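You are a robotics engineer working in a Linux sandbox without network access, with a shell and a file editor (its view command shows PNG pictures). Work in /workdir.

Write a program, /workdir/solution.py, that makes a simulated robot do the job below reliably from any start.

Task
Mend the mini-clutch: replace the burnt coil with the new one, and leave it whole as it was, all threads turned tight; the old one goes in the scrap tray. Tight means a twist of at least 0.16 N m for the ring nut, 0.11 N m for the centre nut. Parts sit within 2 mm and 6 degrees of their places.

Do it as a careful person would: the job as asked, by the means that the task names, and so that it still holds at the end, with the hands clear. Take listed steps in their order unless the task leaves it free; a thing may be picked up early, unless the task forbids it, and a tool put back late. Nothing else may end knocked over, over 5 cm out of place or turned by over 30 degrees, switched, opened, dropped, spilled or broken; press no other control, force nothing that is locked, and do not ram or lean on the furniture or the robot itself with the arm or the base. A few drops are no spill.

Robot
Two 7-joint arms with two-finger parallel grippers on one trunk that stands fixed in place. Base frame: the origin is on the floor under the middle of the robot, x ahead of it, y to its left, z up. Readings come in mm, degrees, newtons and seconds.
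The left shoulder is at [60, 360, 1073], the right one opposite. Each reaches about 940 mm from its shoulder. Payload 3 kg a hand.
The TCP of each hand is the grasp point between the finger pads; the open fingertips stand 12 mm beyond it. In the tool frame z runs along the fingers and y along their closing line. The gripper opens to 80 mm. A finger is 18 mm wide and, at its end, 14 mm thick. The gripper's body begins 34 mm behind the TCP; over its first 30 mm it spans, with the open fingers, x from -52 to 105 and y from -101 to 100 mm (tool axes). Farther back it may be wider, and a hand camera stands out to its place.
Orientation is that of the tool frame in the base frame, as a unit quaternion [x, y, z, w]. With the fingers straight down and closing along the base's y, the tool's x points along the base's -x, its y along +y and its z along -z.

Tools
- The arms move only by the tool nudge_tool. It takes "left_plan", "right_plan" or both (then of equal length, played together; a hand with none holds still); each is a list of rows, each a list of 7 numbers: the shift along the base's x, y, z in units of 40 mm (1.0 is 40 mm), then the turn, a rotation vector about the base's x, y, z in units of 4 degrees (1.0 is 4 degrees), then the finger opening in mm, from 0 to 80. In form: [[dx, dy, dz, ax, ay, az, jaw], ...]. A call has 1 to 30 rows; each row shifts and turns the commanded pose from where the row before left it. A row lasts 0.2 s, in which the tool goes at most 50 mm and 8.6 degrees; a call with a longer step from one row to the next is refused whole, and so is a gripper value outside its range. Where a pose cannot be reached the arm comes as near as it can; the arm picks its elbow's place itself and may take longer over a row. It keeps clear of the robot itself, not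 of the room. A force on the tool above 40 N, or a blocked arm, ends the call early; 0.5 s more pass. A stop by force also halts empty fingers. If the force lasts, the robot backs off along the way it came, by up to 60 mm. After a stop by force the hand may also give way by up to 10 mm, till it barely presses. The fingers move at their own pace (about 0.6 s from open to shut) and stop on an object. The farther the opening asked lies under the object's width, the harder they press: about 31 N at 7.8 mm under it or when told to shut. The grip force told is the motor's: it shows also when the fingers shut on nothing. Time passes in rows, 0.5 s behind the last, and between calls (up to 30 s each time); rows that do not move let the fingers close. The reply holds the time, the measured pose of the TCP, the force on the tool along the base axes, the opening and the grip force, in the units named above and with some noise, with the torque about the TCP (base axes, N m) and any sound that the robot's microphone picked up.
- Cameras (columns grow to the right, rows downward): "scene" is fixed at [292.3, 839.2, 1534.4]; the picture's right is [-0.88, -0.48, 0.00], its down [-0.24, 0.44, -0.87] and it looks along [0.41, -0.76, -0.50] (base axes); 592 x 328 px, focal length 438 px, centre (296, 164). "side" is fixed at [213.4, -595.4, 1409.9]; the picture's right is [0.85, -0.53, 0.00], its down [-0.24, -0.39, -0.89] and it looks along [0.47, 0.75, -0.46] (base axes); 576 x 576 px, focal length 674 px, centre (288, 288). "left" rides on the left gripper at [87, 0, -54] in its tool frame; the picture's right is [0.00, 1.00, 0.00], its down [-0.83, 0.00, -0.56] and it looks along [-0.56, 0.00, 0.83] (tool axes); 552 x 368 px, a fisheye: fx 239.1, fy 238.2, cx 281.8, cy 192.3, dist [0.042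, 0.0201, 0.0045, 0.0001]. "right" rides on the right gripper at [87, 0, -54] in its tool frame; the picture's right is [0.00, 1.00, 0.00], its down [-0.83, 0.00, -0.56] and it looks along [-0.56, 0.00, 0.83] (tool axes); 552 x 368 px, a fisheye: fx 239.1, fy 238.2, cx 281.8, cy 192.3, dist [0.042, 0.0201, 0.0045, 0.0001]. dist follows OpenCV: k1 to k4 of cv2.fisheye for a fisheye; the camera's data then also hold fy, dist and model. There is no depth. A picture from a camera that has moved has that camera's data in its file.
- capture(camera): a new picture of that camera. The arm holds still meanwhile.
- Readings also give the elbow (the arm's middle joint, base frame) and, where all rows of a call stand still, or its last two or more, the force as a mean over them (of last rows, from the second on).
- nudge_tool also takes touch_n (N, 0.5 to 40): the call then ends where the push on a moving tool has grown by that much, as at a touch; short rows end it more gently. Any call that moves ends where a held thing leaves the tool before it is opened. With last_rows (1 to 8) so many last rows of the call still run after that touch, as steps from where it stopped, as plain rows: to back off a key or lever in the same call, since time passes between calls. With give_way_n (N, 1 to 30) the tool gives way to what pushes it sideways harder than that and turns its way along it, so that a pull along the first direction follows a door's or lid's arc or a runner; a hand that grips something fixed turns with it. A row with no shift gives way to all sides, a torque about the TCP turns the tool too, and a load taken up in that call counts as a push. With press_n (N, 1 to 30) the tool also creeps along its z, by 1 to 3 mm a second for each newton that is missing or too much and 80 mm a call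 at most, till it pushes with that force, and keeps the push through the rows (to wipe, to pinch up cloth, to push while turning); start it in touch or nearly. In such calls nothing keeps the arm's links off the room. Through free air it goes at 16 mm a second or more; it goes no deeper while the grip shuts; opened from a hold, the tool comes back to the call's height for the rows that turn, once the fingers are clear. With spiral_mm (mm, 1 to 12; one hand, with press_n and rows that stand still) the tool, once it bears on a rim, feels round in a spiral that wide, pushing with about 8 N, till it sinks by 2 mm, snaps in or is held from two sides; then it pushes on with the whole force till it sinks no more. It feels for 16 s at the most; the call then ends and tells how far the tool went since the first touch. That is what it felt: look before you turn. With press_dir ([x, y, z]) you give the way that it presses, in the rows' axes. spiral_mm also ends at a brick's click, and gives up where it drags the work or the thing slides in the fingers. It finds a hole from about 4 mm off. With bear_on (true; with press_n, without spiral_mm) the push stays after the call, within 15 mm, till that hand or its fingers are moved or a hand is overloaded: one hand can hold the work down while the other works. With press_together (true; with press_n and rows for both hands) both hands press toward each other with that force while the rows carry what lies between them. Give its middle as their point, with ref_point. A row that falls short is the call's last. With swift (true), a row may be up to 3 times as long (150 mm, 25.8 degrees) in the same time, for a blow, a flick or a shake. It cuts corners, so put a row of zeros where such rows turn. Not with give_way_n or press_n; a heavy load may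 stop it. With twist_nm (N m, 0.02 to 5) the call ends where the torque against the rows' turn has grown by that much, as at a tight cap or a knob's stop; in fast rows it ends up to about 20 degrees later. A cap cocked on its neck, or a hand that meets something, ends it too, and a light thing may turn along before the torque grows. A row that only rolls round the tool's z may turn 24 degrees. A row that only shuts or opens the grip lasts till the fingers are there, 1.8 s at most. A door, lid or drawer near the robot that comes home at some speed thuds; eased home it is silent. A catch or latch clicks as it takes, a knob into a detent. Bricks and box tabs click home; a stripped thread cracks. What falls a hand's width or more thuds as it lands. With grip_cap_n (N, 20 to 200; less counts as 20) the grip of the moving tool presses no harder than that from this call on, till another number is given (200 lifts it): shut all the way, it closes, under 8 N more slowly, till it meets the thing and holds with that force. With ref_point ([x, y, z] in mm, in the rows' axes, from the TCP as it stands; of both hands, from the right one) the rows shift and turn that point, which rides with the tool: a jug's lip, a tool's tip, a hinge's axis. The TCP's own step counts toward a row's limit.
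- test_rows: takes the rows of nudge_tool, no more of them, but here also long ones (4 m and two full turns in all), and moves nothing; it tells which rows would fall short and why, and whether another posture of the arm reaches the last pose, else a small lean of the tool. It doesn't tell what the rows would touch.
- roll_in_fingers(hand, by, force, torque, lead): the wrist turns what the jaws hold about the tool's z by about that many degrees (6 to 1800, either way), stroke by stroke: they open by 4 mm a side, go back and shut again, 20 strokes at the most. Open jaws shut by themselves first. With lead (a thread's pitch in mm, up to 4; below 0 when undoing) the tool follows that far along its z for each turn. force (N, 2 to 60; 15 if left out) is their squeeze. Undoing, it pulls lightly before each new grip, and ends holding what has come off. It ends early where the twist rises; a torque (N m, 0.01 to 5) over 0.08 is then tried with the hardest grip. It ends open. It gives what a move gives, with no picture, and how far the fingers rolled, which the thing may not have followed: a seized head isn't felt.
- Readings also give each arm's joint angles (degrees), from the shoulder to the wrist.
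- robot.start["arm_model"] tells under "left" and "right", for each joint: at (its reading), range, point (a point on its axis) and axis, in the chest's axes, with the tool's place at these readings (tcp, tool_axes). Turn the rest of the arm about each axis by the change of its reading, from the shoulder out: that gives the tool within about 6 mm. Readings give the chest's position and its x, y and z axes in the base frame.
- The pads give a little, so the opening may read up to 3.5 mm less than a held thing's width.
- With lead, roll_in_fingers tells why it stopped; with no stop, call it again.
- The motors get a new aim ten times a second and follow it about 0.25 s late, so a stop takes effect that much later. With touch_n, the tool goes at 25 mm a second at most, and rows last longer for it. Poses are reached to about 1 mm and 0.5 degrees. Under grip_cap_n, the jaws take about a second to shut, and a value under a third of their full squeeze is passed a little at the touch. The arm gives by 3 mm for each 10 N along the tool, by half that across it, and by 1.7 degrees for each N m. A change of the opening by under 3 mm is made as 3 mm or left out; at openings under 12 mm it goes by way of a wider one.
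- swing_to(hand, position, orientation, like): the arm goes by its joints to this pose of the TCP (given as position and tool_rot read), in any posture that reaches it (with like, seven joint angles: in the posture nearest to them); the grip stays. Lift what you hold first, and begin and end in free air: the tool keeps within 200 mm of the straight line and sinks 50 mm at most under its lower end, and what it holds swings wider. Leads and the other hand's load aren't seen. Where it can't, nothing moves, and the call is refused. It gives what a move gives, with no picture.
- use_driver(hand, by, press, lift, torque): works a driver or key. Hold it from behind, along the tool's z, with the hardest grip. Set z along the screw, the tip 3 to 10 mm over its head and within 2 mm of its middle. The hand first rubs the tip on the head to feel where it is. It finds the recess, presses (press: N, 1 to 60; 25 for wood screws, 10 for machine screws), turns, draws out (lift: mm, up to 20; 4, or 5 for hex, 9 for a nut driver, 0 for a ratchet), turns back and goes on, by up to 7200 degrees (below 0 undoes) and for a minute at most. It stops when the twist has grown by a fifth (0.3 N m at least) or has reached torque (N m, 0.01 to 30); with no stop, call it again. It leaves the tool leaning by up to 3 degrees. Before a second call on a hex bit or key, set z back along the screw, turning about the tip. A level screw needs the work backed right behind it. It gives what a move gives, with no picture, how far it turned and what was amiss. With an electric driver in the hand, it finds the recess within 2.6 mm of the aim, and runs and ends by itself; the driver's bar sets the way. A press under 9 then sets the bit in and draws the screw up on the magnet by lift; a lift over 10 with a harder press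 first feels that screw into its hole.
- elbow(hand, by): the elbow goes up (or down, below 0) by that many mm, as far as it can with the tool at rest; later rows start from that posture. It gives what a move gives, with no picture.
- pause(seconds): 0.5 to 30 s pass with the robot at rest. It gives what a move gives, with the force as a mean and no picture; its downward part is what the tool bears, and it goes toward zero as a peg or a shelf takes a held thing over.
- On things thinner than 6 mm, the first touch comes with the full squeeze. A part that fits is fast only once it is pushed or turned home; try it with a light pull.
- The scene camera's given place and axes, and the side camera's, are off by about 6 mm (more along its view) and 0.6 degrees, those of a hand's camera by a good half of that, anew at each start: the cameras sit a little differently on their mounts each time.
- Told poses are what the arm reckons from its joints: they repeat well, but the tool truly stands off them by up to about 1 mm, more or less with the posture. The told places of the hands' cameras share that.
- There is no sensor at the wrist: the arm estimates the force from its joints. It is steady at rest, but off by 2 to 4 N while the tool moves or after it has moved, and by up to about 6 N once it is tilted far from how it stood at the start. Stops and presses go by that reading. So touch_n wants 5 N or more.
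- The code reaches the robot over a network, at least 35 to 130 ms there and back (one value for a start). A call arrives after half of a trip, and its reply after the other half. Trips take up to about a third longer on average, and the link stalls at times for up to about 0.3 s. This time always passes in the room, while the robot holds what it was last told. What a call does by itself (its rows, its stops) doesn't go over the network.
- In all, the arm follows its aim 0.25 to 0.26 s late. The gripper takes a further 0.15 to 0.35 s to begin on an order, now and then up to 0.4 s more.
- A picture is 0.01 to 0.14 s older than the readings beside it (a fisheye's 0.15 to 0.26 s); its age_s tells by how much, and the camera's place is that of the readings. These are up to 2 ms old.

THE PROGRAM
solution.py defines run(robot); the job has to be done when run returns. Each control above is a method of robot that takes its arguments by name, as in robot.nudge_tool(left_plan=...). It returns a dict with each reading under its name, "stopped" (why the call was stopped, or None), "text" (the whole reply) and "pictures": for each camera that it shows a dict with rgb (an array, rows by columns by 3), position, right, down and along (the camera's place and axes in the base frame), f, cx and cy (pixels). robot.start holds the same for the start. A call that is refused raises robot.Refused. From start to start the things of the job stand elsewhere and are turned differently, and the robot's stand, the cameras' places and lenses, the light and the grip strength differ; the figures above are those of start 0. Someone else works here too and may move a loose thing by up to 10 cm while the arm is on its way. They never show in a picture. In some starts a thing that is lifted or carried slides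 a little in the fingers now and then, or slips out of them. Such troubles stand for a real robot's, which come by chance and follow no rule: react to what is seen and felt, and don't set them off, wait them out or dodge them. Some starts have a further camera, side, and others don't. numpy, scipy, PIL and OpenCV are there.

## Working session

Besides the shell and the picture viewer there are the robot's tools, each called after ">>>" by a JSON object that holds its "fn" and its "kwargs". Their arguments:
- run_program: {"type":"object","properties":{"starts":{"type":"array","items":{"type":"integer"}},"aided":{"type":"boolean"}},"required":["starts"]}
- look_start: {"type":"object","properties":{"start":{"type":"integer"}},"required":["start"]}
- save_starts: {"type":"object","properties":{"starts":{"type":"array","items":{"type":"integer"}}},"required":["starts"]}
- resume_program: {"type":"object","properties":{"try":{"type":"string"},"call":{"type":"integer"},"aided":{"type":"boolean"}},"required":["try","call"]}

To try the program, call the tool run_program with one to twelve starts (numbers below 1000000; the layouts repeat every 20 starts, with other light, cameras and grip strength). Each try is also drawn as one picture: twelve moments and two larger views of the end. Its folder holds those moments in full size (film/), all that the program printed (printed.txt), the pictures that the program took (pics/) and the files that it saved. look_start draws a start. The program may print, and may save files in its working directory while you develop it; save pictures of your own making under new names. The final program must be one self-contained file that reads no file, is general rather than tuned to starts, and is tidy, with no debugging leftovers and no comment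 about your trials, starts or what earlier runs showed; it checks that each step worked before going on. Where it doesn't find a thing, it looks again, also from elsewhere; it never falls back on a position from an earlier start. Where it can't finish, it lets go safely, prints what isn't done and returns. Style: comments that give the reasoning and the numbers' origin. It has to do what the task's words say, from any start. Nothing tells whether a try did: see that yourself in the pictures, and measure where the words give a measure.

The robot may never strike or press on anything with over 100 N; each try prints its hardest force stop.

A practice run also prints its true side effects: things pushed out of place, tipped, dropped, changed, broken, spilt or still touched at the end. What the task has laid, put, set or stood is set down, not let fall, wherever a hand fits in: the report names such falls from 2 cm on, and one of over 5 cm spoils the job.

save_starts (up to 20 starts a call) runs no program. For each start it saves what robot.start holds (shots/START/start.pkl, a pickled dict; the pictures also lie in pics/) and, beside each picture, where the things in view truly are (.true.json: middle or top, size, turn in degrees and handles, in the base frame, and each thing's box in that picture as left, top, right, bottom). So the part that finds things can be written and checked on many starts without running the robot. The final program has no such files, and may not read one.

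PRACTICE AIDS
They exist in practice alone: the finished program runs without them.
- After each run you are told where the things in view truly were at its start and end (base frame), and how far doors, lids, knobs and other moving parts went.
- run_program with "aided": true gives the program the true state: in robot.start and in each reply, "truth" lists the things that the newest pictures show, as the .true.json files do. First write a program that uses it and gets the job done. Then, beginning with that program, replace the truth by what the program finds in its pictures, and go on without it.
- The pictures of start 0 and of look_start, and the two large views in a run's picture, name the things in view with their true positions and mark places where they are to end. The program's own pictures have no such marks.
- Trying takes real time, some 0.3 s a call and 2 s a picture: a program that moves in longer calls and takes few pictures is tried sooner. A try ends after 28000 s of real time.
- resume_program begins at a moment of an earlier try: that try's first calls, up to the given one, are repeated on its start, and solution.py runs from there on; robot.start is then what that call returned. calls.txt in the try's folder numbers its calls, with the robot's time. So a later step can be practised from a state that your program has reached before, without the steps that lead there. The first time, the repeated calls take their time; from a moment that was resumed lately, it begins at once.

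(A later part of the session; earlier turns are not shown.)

```bash
cd /workdir && ls -la . src dev runs | head -100 && cat src/a_motion.py src/b_view.py src/c_calib.py
```

```text
.:
total 56
drwxr-xr-x  8 agent agent  4096 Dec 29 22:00 .
drwxr-xr-x 22 root  root   4096 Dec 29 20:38 ..
drwxr-xr-x  2 agent agent  4096 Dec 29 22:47 dev
drwxr-xr-x  2 agent agent  4096 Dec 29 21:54 pics
drwxr-xr-x 31 agent agent  4096 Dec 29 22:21 runs
drwxr-xr-x 22 agent agent  4096 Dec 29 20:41 shots
-rw-r--r--  1 agent agent 21480 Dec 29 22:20 solution.py
drwxr-xr-x  2 agent agent  4096 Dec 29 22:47 src
drwxr-xr-x  3 agent agent  4096 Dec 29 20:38 start0

dev:
total 96
drwxr-xr-x 2 agent agent 4096 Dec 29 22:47 .
drwxr-xr-x 8 agent agent 4096 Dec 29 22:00 ..
-rw-r--r-- 1 agent agent 4187 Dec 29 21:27 base.py
-rw-r--r-- 1 agent agent 1849 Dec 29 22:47 core.py
-rw-r--r-- 1 agent agent  844 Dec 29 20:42 e1.py
-rw-r--r-- 1 agent agent  418 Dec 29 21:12 e10.py
-rw-r--r-- 1 agent agent 1976 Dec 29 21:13 e11.py
-rw-r--r-- 1 agent agent 1074 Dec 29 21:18 e12.py
-rw-r--r-- 1 agent agent  588 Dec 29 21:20 e13.py
-rw-r--r-- 1 agent agent  887 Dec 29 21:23 e14.py
-rw-r--r-- 1 agent agent 1513 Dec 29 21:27 e15.py
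-rw-r--r-- 1 agent agent  993 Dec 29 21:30 e16.py
-rw-r--r-- 1 agent agent  898 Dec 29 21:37 e17.py
-rw-r--r-- 1 agent agent  931 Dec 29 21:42 e18.py
-rw-r--r-- 1 agent agent  430 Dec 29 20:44 e2.py
-rw-r--r-- 1 agent agent  484 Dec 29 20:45 e3.py
-rw-r--r-- 1 agent agent  268 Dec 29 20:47 e4.py
-rw-r--r-- 1 agent agent  954 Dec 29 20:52 e5.py
-rw-r--r-- 1 agent agent  848 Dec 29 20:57 e6.py
-rw-r--r-- 1 agent agent 1166 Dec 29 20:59 e7.py
-rw-r--r-- 1 agent agent 1407 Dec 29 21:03 e8.py
-rw-r--r-- 1 agent agent 1232 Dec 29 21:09 e9.py
-rw-r--r-- 1 agent agent 2898 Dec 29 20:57 view.py

runs:
total 124
drwxr-xr-x 31 agent agent 4096 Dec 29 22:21 .
drwxr-xr-x  8 agent agent 4096 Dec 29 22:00 ..
drwxr-xr-x  3 agent agent 4096 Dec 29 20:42 002_start2
drwxr-xr-x  4 agent agent 4096 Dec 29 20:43 003_start2
drwxr-xr-x  4 agent agent 4096 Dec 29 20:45 004_start2
drwxr-xr-x  4 agent agent 4096 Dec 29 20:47 005_start2
drwxr-xr-x  4 agent agent 4096 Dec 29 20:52 006_start2
drwxr-xr-x  4 agent agent 4096 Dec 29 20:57 007_start2
drwxr-xr-x  4 agent agent 4096 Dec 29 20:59 008_start2
drwxr-xr-x  4 agent agent 4096 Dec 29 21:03 009_start2
drwxr-xr-x  4 agent agent 4096 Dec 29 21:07 010_start2
drwxr-xr-x  4 agent agent 4096 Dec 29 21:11 011_start2
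drwxr-xr-x  4 agent agent 4096 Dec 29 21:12 012_start3
drwxr-xr-x  4 agent agent 4096 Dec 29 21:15 013_start2
drwxr-xr-x  4 agent agent 4096 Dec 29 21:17 014_start2
drwxr-xr-x  4 agent agent 4096 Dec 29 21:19 015_start2
drwxr-xr-x  4 agent agent 4096 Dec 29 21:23 016_start2
drwxr-xr-x  4 agent agent 4096 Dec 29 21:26 017_start2
drwxr-xr-x  4 agent agent 4096 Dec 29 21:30 018_start2
drwxr-xr-x  4 agent agent 4096 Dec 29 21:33 019_start2
drwxr-xr-x  4 agent agent 4096 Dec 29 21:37 020_start2
drwxr-xr-x  4 agent agent 4096 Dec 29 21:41 021_start2
drwxr-xr-x  4 agent agent 4096 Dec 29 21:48 022_start2
drwxr-xr-x  4 agent agent 4096 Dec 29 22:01 023_start3
drwxr-xr-x  4 agent agent 4096 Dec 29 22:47 024_start3
drwxr-xr-x  4 agent agent 4096 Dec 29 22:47 025_start0
drwxr-xr-x  4 agent agent 4096 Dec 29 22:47 025_start11
drwxr-xr-x  4 agent agent 4096 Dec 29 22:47 025_start12
drwxr-xr-x  4 agent agent 4096 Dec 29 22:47 025_start17
drwxr-xr-x  4 agent agent 4096 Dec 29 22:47 025_start18
drwxr-xr-x  4 agent agent 4096 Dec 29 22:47 025_start6

src:
total 44
drwxr-xr-x 2 agent agent  4096 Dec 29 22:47 .
drwxr-xr-x 8 agent agent  4096 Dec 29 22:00 ..
-rw-r--r-- 1 agent agent  5308 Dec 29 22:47 a_motion.py
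-rw-r--r-- 1 agent agent 14035 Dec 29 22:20 aided_job.py
-rw-r--r-- 1 agent agent  2187 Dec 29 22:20 b_view.py
-rw-r--r-- 1 agent agent  3860 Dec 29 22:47 c_calib.py
-rw-r--r-- 1 agent agent  2154 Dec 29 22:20 logged.py
import itertools
import math
from dataclasses import dataclass

import cv2
import numpy as np
from scipy.optimize import least_squares, minimize
from scipy.spatial.transform import Rotation

DOWN = Rotation.from_quat([0, 1, 0, 0])   # fingers straight down, closing along the base's y
TIP = 12.3                                # fingertips beyond the TCP, mm


class Trouble(Exception):
    """A step did not work."""


class Dropped(Trouble):
    """The held part has left the fingers."""


def attitude(yaw, lean=0.0):
    """Tool orientation: fingers down, turned by yaw, then leaned so that the camera side rises."""
    return Rotation.from_euler("ZY", [yaw, lean], degrees=True) * DOWN


def heading(degrees):
    return np.array([math.cos(math.radians(degrees)), math.sin(math.radians(degrees))])


class Hand:
    """One arm. to() queues rows, run() plays them; the aim is x, y, z, yaw, lean."""

    def __init__(self, robot, side):
        self.robot, self.side = robot, side
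        self.sign = 1 if side == "left" else -1
        self.rows, self.jaw, self.held = [], 80.0, None
        self.note(robot.start)
        self.sync(turn=True)

    def note(self, reply):
        self.reply = reply
        self.pos = np.array(reply[self.side + "_position"], float)
        self.rot = Rotation.from_quat(reply[self.side + "_tool_rot"])
        self.force = np.array(reply[self.side + "_force"], float)
        self.width = reply[self.side + "_grip_width"]
        self.twist = reply[self.side + "_wrist_torque"][2]
        yaw, self.lean, _ = (self.rot * DOWN.inv()).as_euler("ZYX", degrees=True)
        middle = -65 * self.sign      # middle of the last joint's range, as a yaw
        self.yaw = (yaw - middle + 180) % 360 - 180 + middle

    def sync(self, turn=False):
        """Count the next rows from where the tool is, not from where it was sent."""
        if turn:
            self.aim, self.aim_rot = np.array([*self.pos, self.yaw, self.lean]), self.rot
        self.aim[:3] = self.pos
        return self

    def to(self, xy=None, z=None, yaw=None, lean=None, jaw=None, step=35.0, turn=20.0):
        goal = self.aim.copy()
        for where, value in ((slice(0, 2), xy), (2, z), (3, yaw), (4, lean)):
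            if value is not None:
                goal[where] = value
        if jaw is not None:
            self.jaw = float(np.clip(jaw, 0, 80))
        if (self.aim_rot * attitude(*self.aim[3:]).inv()).magnitude() > 1e-3:
            self._row(self.aim)
        start, way = self.aim, goal - self.aim
        if max(abs(start[4]), abs(goal[4])) > 1.5 or np.linalg.norm(way[:3]) > 1.6:
            turn = min(turn, 8.0)     # only pure rolls may exceed 8.6 degrees a row
        count = max(1, math.ceil(np.linalg.norm(way[:3]) / step), math.ceil(np.hypot(*way[3:]) / turn))
        for k in range(1, count + 1):
            self._row(start + way * k / count)
        return self

    def _row(self, aim):
        rot = attitude(*aim[3:])
        turn = (rot * self.aim_rot.inv()).as_rotvec(degrees=True)
        self.rows.append([*map(float, (aim[:3] - self.aim[:3]) / 40), *map(float, turn / 4), self.jaw])
        self.aim, self.aim_rot = aim, rot

    def by(self, dz, **how):
        return self.to(z=self.aim[2] + dz, **how)

    def wait(self, rows=1, jaw=None):
        if jaw is not None:
            self.jaw = float(np.clip(jaw, 0, 80))
        self.rows += [[0.0] * 6 + [self.jaw]] * rows
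        return self

    def run(self, **options):
        """Play the queued rows. Returns False if a touch or a force ended them early."""
        rows, self.rows = self.rows, []
        done = True
        while rows and done:
            self.note(self.robot.nudge_tool(**{self.side + "_plan": rows[:30]}, **options))
            rows, done = rows[30:], not self.reply["stopped"]
        if not done:
            self.sync(turn=True)
        if self.held and not done and self.width < self.held.width - 4:
            part, self.held = self.held, None
            raise Dropped(f"the {part.name} slipped out of the fingers")
        return done

    def go(self):
        """Play the queued rows as a move through free air."""
        if not self.run():
            raise Trouble(f"the {self.side} arm was stopped on its way: {self.reply['stopped']}")

    def settle(self, xy, z, yaw=None, lean=None, tolerance=0.3):
        """Come down to a pose in short steps, taking out the servo's error at each."""
        for above in (3.0, 1.5, 0.0, 0.0):
            self.to(xy, z + above, yaw, lean, step=15).wait().go()
            self.sync()
            if above < 2 and np.linalg.norm(self.pos[:2] - xy) < tolerance:
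                break

    def feel_down(self, z, push=6.0, step=3.0):
        """Sink toward z until something bears. Returns True if it did."""
        yaw, lean = self.aim[3:]
        for _ in range(6):
            before = self.pos[2]
            if self.to(z=z, yaw=yaw, lean=lean, step=step).run(touch_n=push):
                return self.pos[2] > z + 1.6
            if before - self.pos[2] < 0.5:
                break
        return True

    def shut(self, squeeze):
        self.wait(jaw=0).run(grip_cap_n=squeeze)

    def heard(self, sound):
        return any(sound in line for line in self.reply["text"].splitlines() if line.startswith("heard"))


class View:
    """A picture of a hand camera. mount is that camera's error: shift (mm) and turn (degrees), own axes."""

    def __init__(self, picture, mount):
        self.rgb = picture["rgb"]
        self.focal = np.array([picture["f"], picture.get("fy", picture["f"])], float)
        self.middle = np.array([picture["cx"], picture["cy"]], float)
        self.bend = [*picture["dist"][::-1], 1.0]
        self.told_eye = np.array(picture["position"], float)
        self.told_axes = np.array([picture["right"], picture["down"], picture["along"]], float).T
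        self.remount(mount)

    def remount(self, mount):
        self.eye = self.told_eye + self.told_axes @ mount[:3]
        self.axes = self.told_axes @ Rotation.from_rotvec(mount[3:6], degrees=True).as_matrix()

    def project(self, points):
        local = (points - self.eye) @ self.axes
        off = np.hypot(local[..., :1], local[..., 1:2]) + 1e-9
        angle = np.arctan2(off, local[..., 2:])
        return self.middle + self.focal * local[..., :2] / off * angle * np.polyval(self.bend, angle ** 2)

    def ray(self, pixels):
        flat = (pixels - self.middle) / self.focal
        angle = bent = np.linalg.norm(flat, axis=-1, keepdims=True) + 1e-9
        for _ in range(12):
            angle = bent / np.polyval(self.bend, angle ** 2)
        return np.concatenate([flat / bent * np.sin(angle), np.cos(angle)], -1) @ self.axes.T

    def on_plane(self, pixels, z):
        ray = self.ray(pixels)
        return self.eye + ray * (z - self.eye[2]) / ray[..., 2:]

    def sample(self, image, points):
        """The image's values where these points appear; 0 outside the picture."""
        pixels = self.project(points).astype(np.float32)
        flat = pixels.reshape(-1, pixels.shape[-2], 2)
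        values = cv2.remap(image, flat, None, cv2.INTER_LINEAR)
        return values.reshape(pixels.shape[:-1] + image.shape[2:])


def grid(middle, half, step, z):
    """Points of a level square, indexed [along x, along y]."""
    line = np.arange(-half, half + step / 2, step)
    x, y = np.meshgrid(middle[0] + line, middle[1] + line, indexing="ij")
    return np.stack([x, y, np.full_like(x, z)], -1)


def chroma(rgb):
    """Red and blue against green, as logarithms: these hardly change in a shadow."""
    level = np.log(rgb.astype(np.float32) + 6)
    return np.stack([level[..., 0] - level[..., 1], level[..., 2] - level[..., 1]], -1)


def grain(view, points):
    """The table's grain at these points (1 mm apart), and where bare wood shows."""
    rgb = view.sample(view.rgb, points).astype(np.float32)
    usual = np.median(rgb.reshape(-1, 3), axis=0)
    wood = (np.linalg.norm(chroma(rgb) - chroma(usual), axis=-1) < 0.3) & (rgb[..., 1] > 0.55 * usual[1])
    wood = cv2.erode(wood.astype(np.uint8), np.ones((13, 13), np.uint8)) > 0
    level = np.log(rgb.sum(-1) + 30)
    # Lines of the grain are 2 to 6 mm wide; gloss and shadows are much wider, noise is finer.
    return cv2.GaussianBlur(level, (0, 0), 1.0) - cv2.GaussianBlur(level, (0, 0), 3.5), wood


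def match_grain(views, spot, table, reach):
    """Patches of grain seen in two views: (view, pixel, other view, pixel, weight matrix)."""
    points, half = grid(spot, 120, 1.0, table), 24
    maps = [grain(view, points) for view in views]
    middles = range(half + reach, len(points) - half - reach, 30)
    found = []
    for (a, (map_a, wood_a)), (b, (map_b, wood_b)) in itertools.combinations(zip(views, maps), 2):
        for i, j in itertools.product(middles, middles):
            patch = np.s_[i - half:i + half + 1, j - half:j + half + 1]
            if not (wood_a[patch].all() and wood_b[patch].all()):
                continue
            wide = half + reach
            score = cv2.matchTemplate(map_b[i - wide:i + wide + 1, j - wide:j + wide + 1], map_a[patch],
                                      cv2.TM_CCOEFF_NORMED)
            u, v = np.unravel_index(score.argmax(), score.shape)
            if score[u, v] < 0.6 or not (0 < u < 2 * reach and 0 < v < 2 * reach):
                continue
            s = score[u - 1:u + 2, v - 1:v + 2].astype(float)
            mixed = (s[2, 2] + s[0, 0] - s[0, 2] - s[2, 0]) / 4
            sharp = -np.array([[s[2, 1] + s[0, 1] - 2 * s[1, 1], mixed], [mixed, s[1, 2] + s[1, 0] - 2 * s[1, 1]]])
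            if np.linalg.eigvalsh(sharp)[0] < 0.004:
                continue
            shift = [u - reach, v - reach] + np.linalg.solve(sharp, [s[2, 1] - s[0, 1], s[1, 2] - s[1, 0]]) / 2
            # Straight grain says nothing along its own run: weigh by the peak's sharpness.
            found.append((views.index(a), a.project(points[i, j]), views.index(b),
                          b.project(points[i, j] + [*shift, 0]), np.linalg.cholesky(sharp / np.trace(sharp)).T))
    return found


def calibrate(views, spot, table):
    """The mount error and table height at which all views show the grain in the same place."""
    unknown = np.array([0.0] * 6 + [table])
    for reach in (16, 5, 3):
        found = match_grain(views, spot, unknown[6], reach)
        if len(found) < 20:
            return None
        first, first_pixels, second, second_pixels, weights = map(np.array, zip(*found))

        def gaps(guess):
            apart = np.zeros((len(found), 3))
            for k, view in enumerate(views):
                view.remount(guess)
                apart[first == k] += view.on_plane(first_pixels[first == k], guess[6])
                apart[second == k] -= view.on_plane(second_pixels[second == k], guess[6])
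            # The stated spread of the mount (3 mm, 0.35 degrees) steadies what the views leave open.
            return np.concatenate([np.einsum("nij,nj->ni", weights, apart[:, :2]).ravel(),
                                   0.3 * guess[:6] / [3, 3, 3, 0.35, 0.35, 0.35]])

        unknown = least_squares(gaps, unknown, loss="soft_l1", f_scale=0.3).x
        left = np.median(np.abs(gaps(unknown)))
        if DEBUG: print(reach, len(found), unknown, left)
    return unknown if left < 0.5 else None
```

```bash
cd /workdir && cat src/aided_job.py src/logged.py dev/core.py
```

```text
@dataclass
class Part:
    name: str
    seat: float
    height: float
    radius: float
    width: float
    grip: float
    squeeze: float
    pitch: float = 0.0

CAP = Part("dust cap", 187, 18, 12.5, 24.2, 14.5, 200)
NUT = Part("centre nut", 186, 10, 8.5, 12.5, 16.0, 30, 1.25)
PLATE = Part("clutch plate", 160, 26, 44, 57.8, 24, 200)
SHIM = Part("gap shim", 180, 2, 17.5, 34.0, 10.3, 20)
RING = Part("ring nut", 168, 9, 21, 41.0, 14.8, 30, 1.5)
PULLEY = Part("six-rib pulley", 135, 33, 48, 50.8, 38, 200)
OLD = Part("burnt coil", 130, 24, 36.5, 72.5, 20.2, 200)
NEW = Part("new coil", 130, 24, 36.5, 72.5, 20.2, 200)
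LEAN = 32.0

def hand_points(opening):
    boxes = [(-9, 9, opening / 2, opening / 2 + 14, -12, 15), (-9, 9, opening / 2, opening / 2 + 26, 15, 34),
             (-17, 17, 0, 102, 34, 105), (-52, -17, 0, 16, 46, 80), (69, 110, 0, 25, 50, 85), (-44, 44, 0, 44, 112, 200)]
    pts = []
    for x0, x1, y0, y1, h0, h1 in boxes:
        g = np.meshgrid(*[np.linspace(a, b, 2 + int((b - a) / 9)) for a, b in ((x0, x1), (y0, y1), (-h1, -h0))])
        pts.append(np.stack(g, -1).reshape(-1, 3))
    pts = np.concatenate(pts)
    return np.concatenate([pts, pts * [1, -1, 1]])

class Job:
    def __init__(s, robot):
        s.robot = robot; s.L = Hand(robot, "left"); s.R = Hand(robot, "right")
        s.table = 840.0; s.datum = 840.0; s.at = {}
        s.axis = np.array(s.T(robot.start, "dust cap")["centre"][:2])
    def T(s, r, name):
        for t in r["truth"]:
            if t["name"] == name: return t
    def see(s, h, tag):
        s.robot.tag = tag
        r = s.robot.capture(camera=h.side); return r
    def inhand(s, h, part, tag):
        r = s.see(h, tag); t = s.T(r, part.name)
        if t is None: print("   INHAND", part.name, "not seen"); return None
        c = s.centre(t)
        print("   INHAND", tag, part.name, "tool xyz", np.round(h.rot.inv().apply(c - h.pos), 1), "base", np.round(c - h.pos, 1), "tilt", t["tilt"], "yaw", t["yaw"], "w", h.width)
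        return c - h.pos
    def centre(s, t):
        c = np.array(t["centre"], float)
        if "coil" in t["name"]: c[:2] += 15 * heading(t["yaw"] + 90)
        return c
    def obstacles(s):
        a = s.axis; z = s.table
        o = [(*a, 50, z + 205), (a[0] - 58, a[1], 22, z + 152)]
        for sg in (1, -1):
            o += [(a[0], a[1] + sg * 64, 19, z + 90), (a[0] + 55, a[1] + sg * 25, 14, z + 45)]
        return np.array(o)
    def clearance(s, pos, yaw, lean, opening, extra=()):
        P = attitude(yaw, lean).apply(hand_points(opening)) + pos
        O = np.array([*s.obstacles(), *extra])
        d = np.hypot(P[:, None, 0] - O[:, 0], P[:, None, 1] - O[:, 1]) - O[:, 2]
        return np.maximum(d, P[:, None, 2] - O[:, 3]).min()
    def calibrate(s):
        for h, spot in ((s.R, s.axis + [-110, -430]), (s.L, s.axis + [-70, 250])):
            g = h.sign
            h.to(spot, s.table + 330, 0, 0).wait().go(); s.see(h, "cal_hi_" + h.side)
            for k, (yaw, lean, up) in enumerate([(75 * g, 0, 130), (0, 0, 80), (0, -20, 140), (-90 * g, 0, 130), (-180 * g, 0, 80), (-180 * g, 30, 100)]):
                h.to(spot, s.table + up, yaw, lean).wait(2).go(); s.see(h, f"cal{k}_" + h.side)
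            if h is s.R:
                h.to(z=s.table + 300).to(s.axis + [-160, -400], lean=0).go()
            else:
                h.to(z=s.table + 260, lean=0).go()
    def find_axis(s):
        L = s.L
        L.to(s.axis, s.datum + 260, -180, 0).go()
        for yaw in (-180, -90, 0):
            L.to(s.axis, s.datum + 245, yaw).wait(2).go(); s.see(L, f"axis{yaw}")
        L.to(jaw=42).settle(s.axis, s.datum + 186 + TIP + 6)
        L.feel_down(s.datum + 186 + TIP - 8, step=2)
        print("   HUB", L.pos[2] - TIP, L.force)
        s.datum = L.pos[2] - TIP - 186
        for yaw in (-90, 0):
            L.to(z=s.datum + CAP.seat + CAP.grip).to(yaw=yaw).wait().go()
            L.shut(200); print("   CENTRE", yaw, L.pos, L.force, L.width); L.wait(jaw=42).go()
    def grasp(s, h, part, xy, z, yaw, lean=0.0, over=None):
        """z: underside"""
        if lean: xy = xy + 12 * math.sin(math.radians(lean)) * heading(yaw)
        h.to(jaw=part.width + 14).settle(xy, z + part.height + TIP + 5, yaw, lean, 0.4)
        if h.feel_down(z + part.grip, 7): raise Trouble(f"met something going down round the {part.name} {h.pos}")
        e = h.pos - [*xy, z + part.grip]
        if abs(e[2]) > 0.4 or np.linalg.norm(e[:2]) > 0.6: h.sync().to(xy, z + part.grip).go()
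        h.shut(part.squeeze)
        print("   GRASP", part.name, np.round(h.pos - [*xy, z + part.grip], 1), h.width, h.force)
        if not -2.5 < h.width - part.width < 2.5: raise Trouble(f"wrong width {h.width} on the {part.name}")
        h.held = part
    def over_axis(s, h, yaw, lean=0):
        h.to(z=max(h.aim[2], s.datum + 255)).to(s.axis, s.datum + 255, yaw, lean)
    def take_off(s, part, yaw=0):
        L = s.L
        s.over_axis(L, yaw); L.to(z=s.datum + 240, jaw=part.width + 14).wait().go(); s.see(L, "on_" + part.name)
        s.grasp(L, part, s.axis, s.datum + part.seat, 60 if False else yaw)
        if not part.pitch: s.inhand(L, part, "seated_" + part.name)
        if part.pitch: s.unscrew(part)
        elif part is CAP:
            L.by(22, step=2).run(); print("   POP", L.heard("pop"), L.pos)
        L.to(z=s.datum + 202 + 10 + part.grip, step=8).wait().go()
        s.inhand(L, part, "off_" + part.name)
    def regrip(s, part, z, yaw, squeeze):
        L = s.L; L.held = None
        L.wait(jaw=part.width + 11).to(yaw=yaw, turn=23.5).go()
        L.sync().to(s.axis, z).shut(squeeze); L.held = part
    def unscrew(s, part):
        L = s.L; z = s.datum + part.seat + part.grip; lo, hi = -215, 85
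        rise = part.pitch * (hi - lo) / 360
        for k in range(12):
            s.regrip(part, z, lo, 200 if k == 0 else part.squeeze); z0 = L.pos[2]; w0 = L.width
            L.to(z=z + rise, yaw=hi).by(3).wait(1).run()
            gain = L.pos[2] - z0
            print("   UNDO", k, "z0-z", round(z0 - z, 1), "gain", round(gain, 2), "F", L.force, "w", w0, L.width, "xy", np.round(L.pos[:2] - s.axis, 1))
            z += rise
            if gain > rise + 1.5: return
            L.by(-3)
        raise Trouble("nut does not come off")
    def set_down(s, h, part, xy, z, yaw, lean=0.0):
        if lean: xy = xy + 12 * math.sin(math.radians(lean)) * heading(yaw)
        h.to(xy, z + part.grip + 50, yaw, lean).wait().go(); s.inhand(h, part, "hover_" + part.name)
        if part is SHIM: h.settle(xy, z + part.grip + 9, tolerance=0.25); s.inhand(h, part, "low_" + part.name)
        else: h.sync().to(xy, z + part.grip + 8, step=20).go()
        h.feel_down(z + part.grip - (2.5 if part is SHIM else 6), 5, step=2)
        print("   SET", part.name, np.round(h.pos - [*xy, z + part.grip], 1), h.force)
        h.held = None
        h.wait(jaw=part.width + 14).to(z=z + part.height + TIP + 30).wait().go()
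        r = s.see(h, "parked_" + part.name); print("   PARKED", s.T(r, part.name))
    def park(s, part, rel):
        L = s.L; xy = s.axis + rel
        L.to(z=s.datum + 255).to(xy, yaw=0)
        s.set_down(L, part, xy, s.table + (16 if part is SHIM else 0), 0)
        s.at[part.name] = xy
    def fetch(s, h, part):
        xy = s.at[part.name]; z = s.table + (16 if part is SHIM else 0)
        yaw, lean = (0, 0) if part is not NEW else (205, LEAN)
        h.to(z=max(h.aim[2], s.datum + 255)).to(xy, s.datum + 255, yaw, lean, jaw=80)
        h.to(z=s.table + 170).wait().go(); r = s.see(h, "far_" + part.name)
        for k in range(4):
            t = s.T(r, part.name)
            if t is None: raise Trouble("not seen " + part.name)
            c = s.centre(t); moved = np.linalg.norm(c[:2] - xy); xy = c[:2]
            print("   FOUND", part.name, c, "moved", round(moved, 1), t["yaw"], t["tilt"], "TCP", h.pos)
            if t["tilt"] > 10: raise Trouble("tipped " + part.name)
            if k and moved < 3: break
            extra = [(*p, s.parts[n].radius, s.table + s.parts[n].height) for n, p in s.at.items() if n != part.name]
            best = []
            if part is NEW:
                phi = t["yaw"] + 90; s.phi = phi
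                for a in range(180, 231, 5):
                    rel = a - 180 - phi
                    if not -10 <= rel <= 55: continue
                    p = np.array([*(xy + 6.4 * heading(a)), z + part.grip])
                    best.append((min(s.clearance(p, a, lean, 80, extra), 20) - 0.05 * abs(rel - 30), a))
            else:
                for a in range(-120, 91, 15):
                    best.append((min(s.clearance(np.array([*xy, z + part.grip]), a, 0, part.width + 14, extra), 15) - 0.02 * abs(a), a))
            print("   CHOICE", max(best)); yaw = max(best)[1]
            h.to(xy, s.table + 170, yaw).to(z=z + part.height + TIP + 30, jaw=part.width + 14).wait().go(); r = s.see(h, "near_" + part.name)
        s.grasp(h, part, xy, z, yaw, lean)
        s.inhand(h, part, "gripped_" + part.name)
        h.by(12, step=6).by(38, step=20).wait().go()
        s.inhand(h, part, "lifted_" + part.name)
        del s.at[part.name]
        return yaw
    def fit(s, h, part, yaw, lean=0.0):
        top = s.datum + 202 + 6 + part.grip
        xy = s.axis + 12 * math.sin(math.radians(lean)) * heading(yaw)
        h.to(z=s.datum + 255).to(xy, s.datum + 255, yaw, lean).to(z=top + 6).wait().go()
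        d = s.inhand(h, part, "above_" + part.name)
        xy = s.axis - d[:2]
        h.settle(xy, top, yaw, lean, 0.25)
        seat = s.datum - d[2] + part.seat + part.height / 2
        goal = seat + {NUT.name: 8, RING.name: 9.5, CAP.name: 1.3}.get(part.name, 0)
        h.feel_down(goal - (2.5 if part is SHIM else 5), 5 if part.width < 45 else 9, step=2 if part.width < 45 else 3)
        print("   FIT", part.name, "z-goal", round(h.pos[2] - goal, 1), "xy", np.round(h.pos[:2] - xy, 1), h.force)
        s.inhand(h, part, "fitted_" + part.name)
        if h.pos[2] - goal > 2.5: raise Trouble("stuck " + part.name)
        if part.pitch: s.screw(part)
        if part is CAP:
            z0 = h.pos[2]
            for dz in (7, 3, 2, 2, 2, 2, 2):
                h.by(-dz, step=2).wait(2).run(); print("   PUSH", h.pos[2] - z0, h.force, h.heard("snap"))
                if h.heard("snap") or h.force[2] > 30: break
            h.to(z=h.pos[2]).run()
        h.held = None
        h.wait(jaw=part.width + 14).to(z=s.datum + 240, step=20).wait().go()
        r = s.see(h, "in_" + part.name); print("   IN", s.T(r, part.name))
    def screw(s, part):
        L = s.L; lo, hi = -215, 85; drop = part.pitch * (hi - lo) / 360
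        floor = s.datum + part.seat + part.grip
        z = floor + (8 if part is NUT else 9.5)
        for k in range(11):
            if k: s.regrip(part, z, hi, part.squeeze)
            z0 = L.pos[2]; out = []; stall = False
            if k == 0: L.sync().by(-1.5)
            if k < 7:
                L.by(-drop, yaw=lo).wait(1).run()
            else:
                least = L.width
                for j in range(15):
                    L.to(yaw=hi - 20 * (j + 1)).run(); out.append((L.width, L.twist)); least = min(least, L.width)
                    if part is NUT and L.width > least + 0.6: stall = True; break
                    if part is RING and len(out) > 5 and np.mean([o[1] for o in out[-6:]]) > 0.25: stall = True; break
            print("   SCREW", k, "z0-z", round(z0 - z, 1), "gain", round(L.pos[2] - z0, 2), "F", L.force, "T", L.twist, "w", L.width, "g", L.reply["left_grasp_force"], out)
            z = max(z - drop, floor)
            if stall: break
        if part is NUT:
            if L.aim[3] < -140: s.regrip(part, z, L.aim[3] + 180, part.squeeze)
            out = []
            for j in range(14):
                L.to(yaw=L.aim[3] - 5).run(); out.append((L.width, L.twist))
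            print("   CAM", out); r = s.see(L, "cam"); print(s.T(r, NUT.name), s.T(r, PLATE.name))
    def swap(s):
        L, R = s.L, s.R
        L.to(z=s.datum + 280).to(s.axis + [-160, 330]).go()
        yaw = 210
        R.to(s.axis + [-40, -200], s.datum + 280, yaw, LEAN).wait().go(); r = s.see(R, "right_over")
        s.at[NEW.name] = s.centre(s.T(r, NEW.name))[:2]
        R.to(s.axis + 6.4 * heading(yaw), s.datum + 240).wait().go(); s.see(R, "on_old")
        s.grasp(R, OLD, s.axis, s.datum + OLD.seat, yaw, LEAN)
        s.inhand(R, OLD, "seated_old")
        R.to(z=s.datum + 202 + 10 + OLD.grip, step=8).wait().go(); s.inhand(R, OLD, "off_old")
        tray = np.array(s.T(r, "scrap tray")["centre"][:2])
        R.to(z=s.datum + 245).to(tray + [20, 0], s.datum + 245, 200).wait().go(); r = s.see(R, "tray")
        tray = np.array(s.T(r, "scrap tray")["centre"][:2])
        s.set_down(R, OLD, tray + 19 * heading(20), s.table + 4, 200, LEAN)
        yaw = s.fetch(R, NEW)
        s.fit(R, NEW, yaw - s.phi, LEAN)
        R.to(z=s.datum + 280).to(s.axis + [-160, -400]).go()
    def all(s):
        s.parts = {p.name: p for p in (CAP, NUT, PLATE, SHIM, RING, PULLEY, NEW, OLD)}
        s.calibrate(); s.find_axis()
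        spots = [(CAP, [-170, 200]), (NUT, [-115, 225]), (PLATE, [-110, 315]), (SHIM, [-125.5, 65]), (RING, [-40, 225]), (PULLEY, [10, 305])]
        for part, rel in spots:
            s.take_off(part); s.park(part, rel)
        s.swap()
        for part, rel in spots[::-1]:
            yaw = s.fetch(s.L, part)
            s.fit(s.L, part, 85 if part.pitch else yaw)
        s.L.to(z=s.datum + 300).go()

def run(robot):
    robot = Logged(robot)
    job = Job(robot)
    try:
        job.all()
    except Trouble as e:
        print("TROUBLE", e)
        for cam in ("left", "right", "scene"):
            robot.tag = "trouble"; r = robot.capture(camera=cam)
        print(r["truth"])
        for h in (job.L, job.R):
            h.rows = []
        job.L.wait(5).run()
        for cam in ("left", "right", "scene"):
            robot.tag = "trouble2"; r = robot.capture(camera=cam); print(cam, [(t["name"], t.get("centre"), t.get("tilt")) for t in r["truth"]])

import pickle as _pickle
np.set_printoptions(suppress=True, linewidth=200)
class Logged:
    """development proxy: logs each call, saves each picture with its readings"""
    def __init__(s, robot):
        s.r = robot; s.start = robot.start; s.Refused = robot.Refused; s.n = 0; s.last = robot.start; s.tag = ""; s.log = open("log.txt", "w")
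        _pickle.dump(robot.start, open("c000_start.pkl", "wb"))
    def __getattr__(s, name):
        def call(**kw):
            s.n += 1
            r = getattr(s.r, name)(**kw)
            if name == "capture":
                d = {**{k: v for k, v in s.last.items() if k not in ("pictures", "truth")}, **{k: v for k, v in r.items() if k != "pictures"}, "pic": r["pictures"][kw["camera"]], "camera": kw["camera"]}
                _pickle.dump(d, open(f"c{s.n:03d}_{s.tag.replace(' ', '')}.pkl", "wb"))
                print(s.n, "capture", kw["camera"], s.tag, file=s.log, flush=True); s.tag = ""
                return r
            if name == "test_rows":
                print(s.n, name, r["text"], file=s.log, flush=True); return r
            s.last = r
            h = "right" if "right_plan" in kw or kw.get("hand") == "right" else "left"
            plan = np.array(kw.get(h + "_plan", [[0] * 7]))
            e = (Rotation.from_quat(r[h + "_tool_rot"]) * DOWN.inv()).as_euler("ZYX", degrees=True)
            extra = [x for x in r["text"].split("\n") if not x.startswith(("stopped", "left_", "right_", "time", "chest", "left joints allow", "right joints allow"))]
            opt = {k: v for k, v in kw.items() if not k.endswith("_plan")}
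            line = f"{s.n} t={r['time']} {name[:5]} {h[0]} n={len(plan)} d={np.round(plan[:, :3].sum(0) * 40, 1)} jaw={plan[-1, 6]:.0f} {opt or ''} p={r[h + '_position']} ypr={np.round(e, 1)} F={r[h + '_force']} T={r[h + '_wrist_torque'][2]} w={r[h + '_grip_width']} g={r[h + '_grasp_force']} q7={r[h + '_joint angles'][6]} {(r['stopped'] or '')[:90]} {extra or ''}"
            print(line, file=s.log, flush=True)
            if extra or (r["stopped"] and "changed by as much" not in r["stopped"]): print("  !", line)
            return r
        return call
import sys,glob,pickle,time,os; sys.path.insert(0,'/workdir/dev')
DEBUG=False
for f in sorted(glob.glob('/workdir/src/[a-e]_*.py')): exec(open(f).read())
from view import save
np.set_printoptions(suppress=True,precision=2,linewidth=200)
def pk(run,tag,k=-1):
    fs=sorted(glob.glob(f'{run}/c???_{tag}.pkl'))
    return pickle.load(open(fs[k],'rb')) if fs else None
def truth(d,name):
    for t in d['truth']:
        if t['name']==name: return t
def cal(run,side,force=False):
    f=f'{run}/mount_{side}.npy'
    if os.path.exists(f) and not force: return np.load(f)
    ds=[pickle.load(open(f,'rb')) for f in sorted(glob.glob(f'{run}/c*_cal?_{side}.pkl'))]
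    p=ds[1]['pic']; spot=np.array(p['position'][:2])+[87,0]
    m=calibrate([View(d['pic'],np.zeros(6)) for d in ds],spot,843.)
    np.save(f,m); return m
RUNS=['/workdir/runs/024_start3']+sorted(glob.glob('/workdir/runs/025_*'))
def crop(v,t,size,n=330,pts=None,col=(0,255,0)):
    t=np.array(t,float); d=t-v.eye; D=np.linalg.norm(d); d/=D
    u=v.axes[:,0]-d*(v.axes[:,0]@d); u/=np.linalg.norm(u); w=np.cross(d,u)
    a=(np.arange(n)+.5)*size/n-size/2
    m=v.project(t+a[None,:,None]*u+a[:,None,None]*w).astype(np.float32)
    im=cv2.remap(v.rgb,m,None,cv2.INTER_CUBIC)
    if pts is not None:
        q=np.asarray(pts,float).reshape(-1,3)-v.eye; k=D/(q@d)
        for p in np.stack([(q@u)*k,(q@w)*k],-1)*n/size+n/2-.5:
            x,y=int(round(p[0])),int(round(p[1]))
            if 0<=x<n-1 and 0<=y<n-1: im[y:y+2,x:x+2]=col
    return im
def vw(run,tag,k=-1):
    d=pk(run,tag,k)
    if d is None: return None,None
    return View(d['pic'],cal(run,d['camera'])),d
def tcentre(t):
    c=np.array(t['centre'],float)
    if 'coil' in t['name']: c[:2]+=15*heading(t['yaw']+90)
    return c
NAMES=['dust cap','centre nut','clutch plate','gap shim','ring nut','six-rib pulley','new coil']
```

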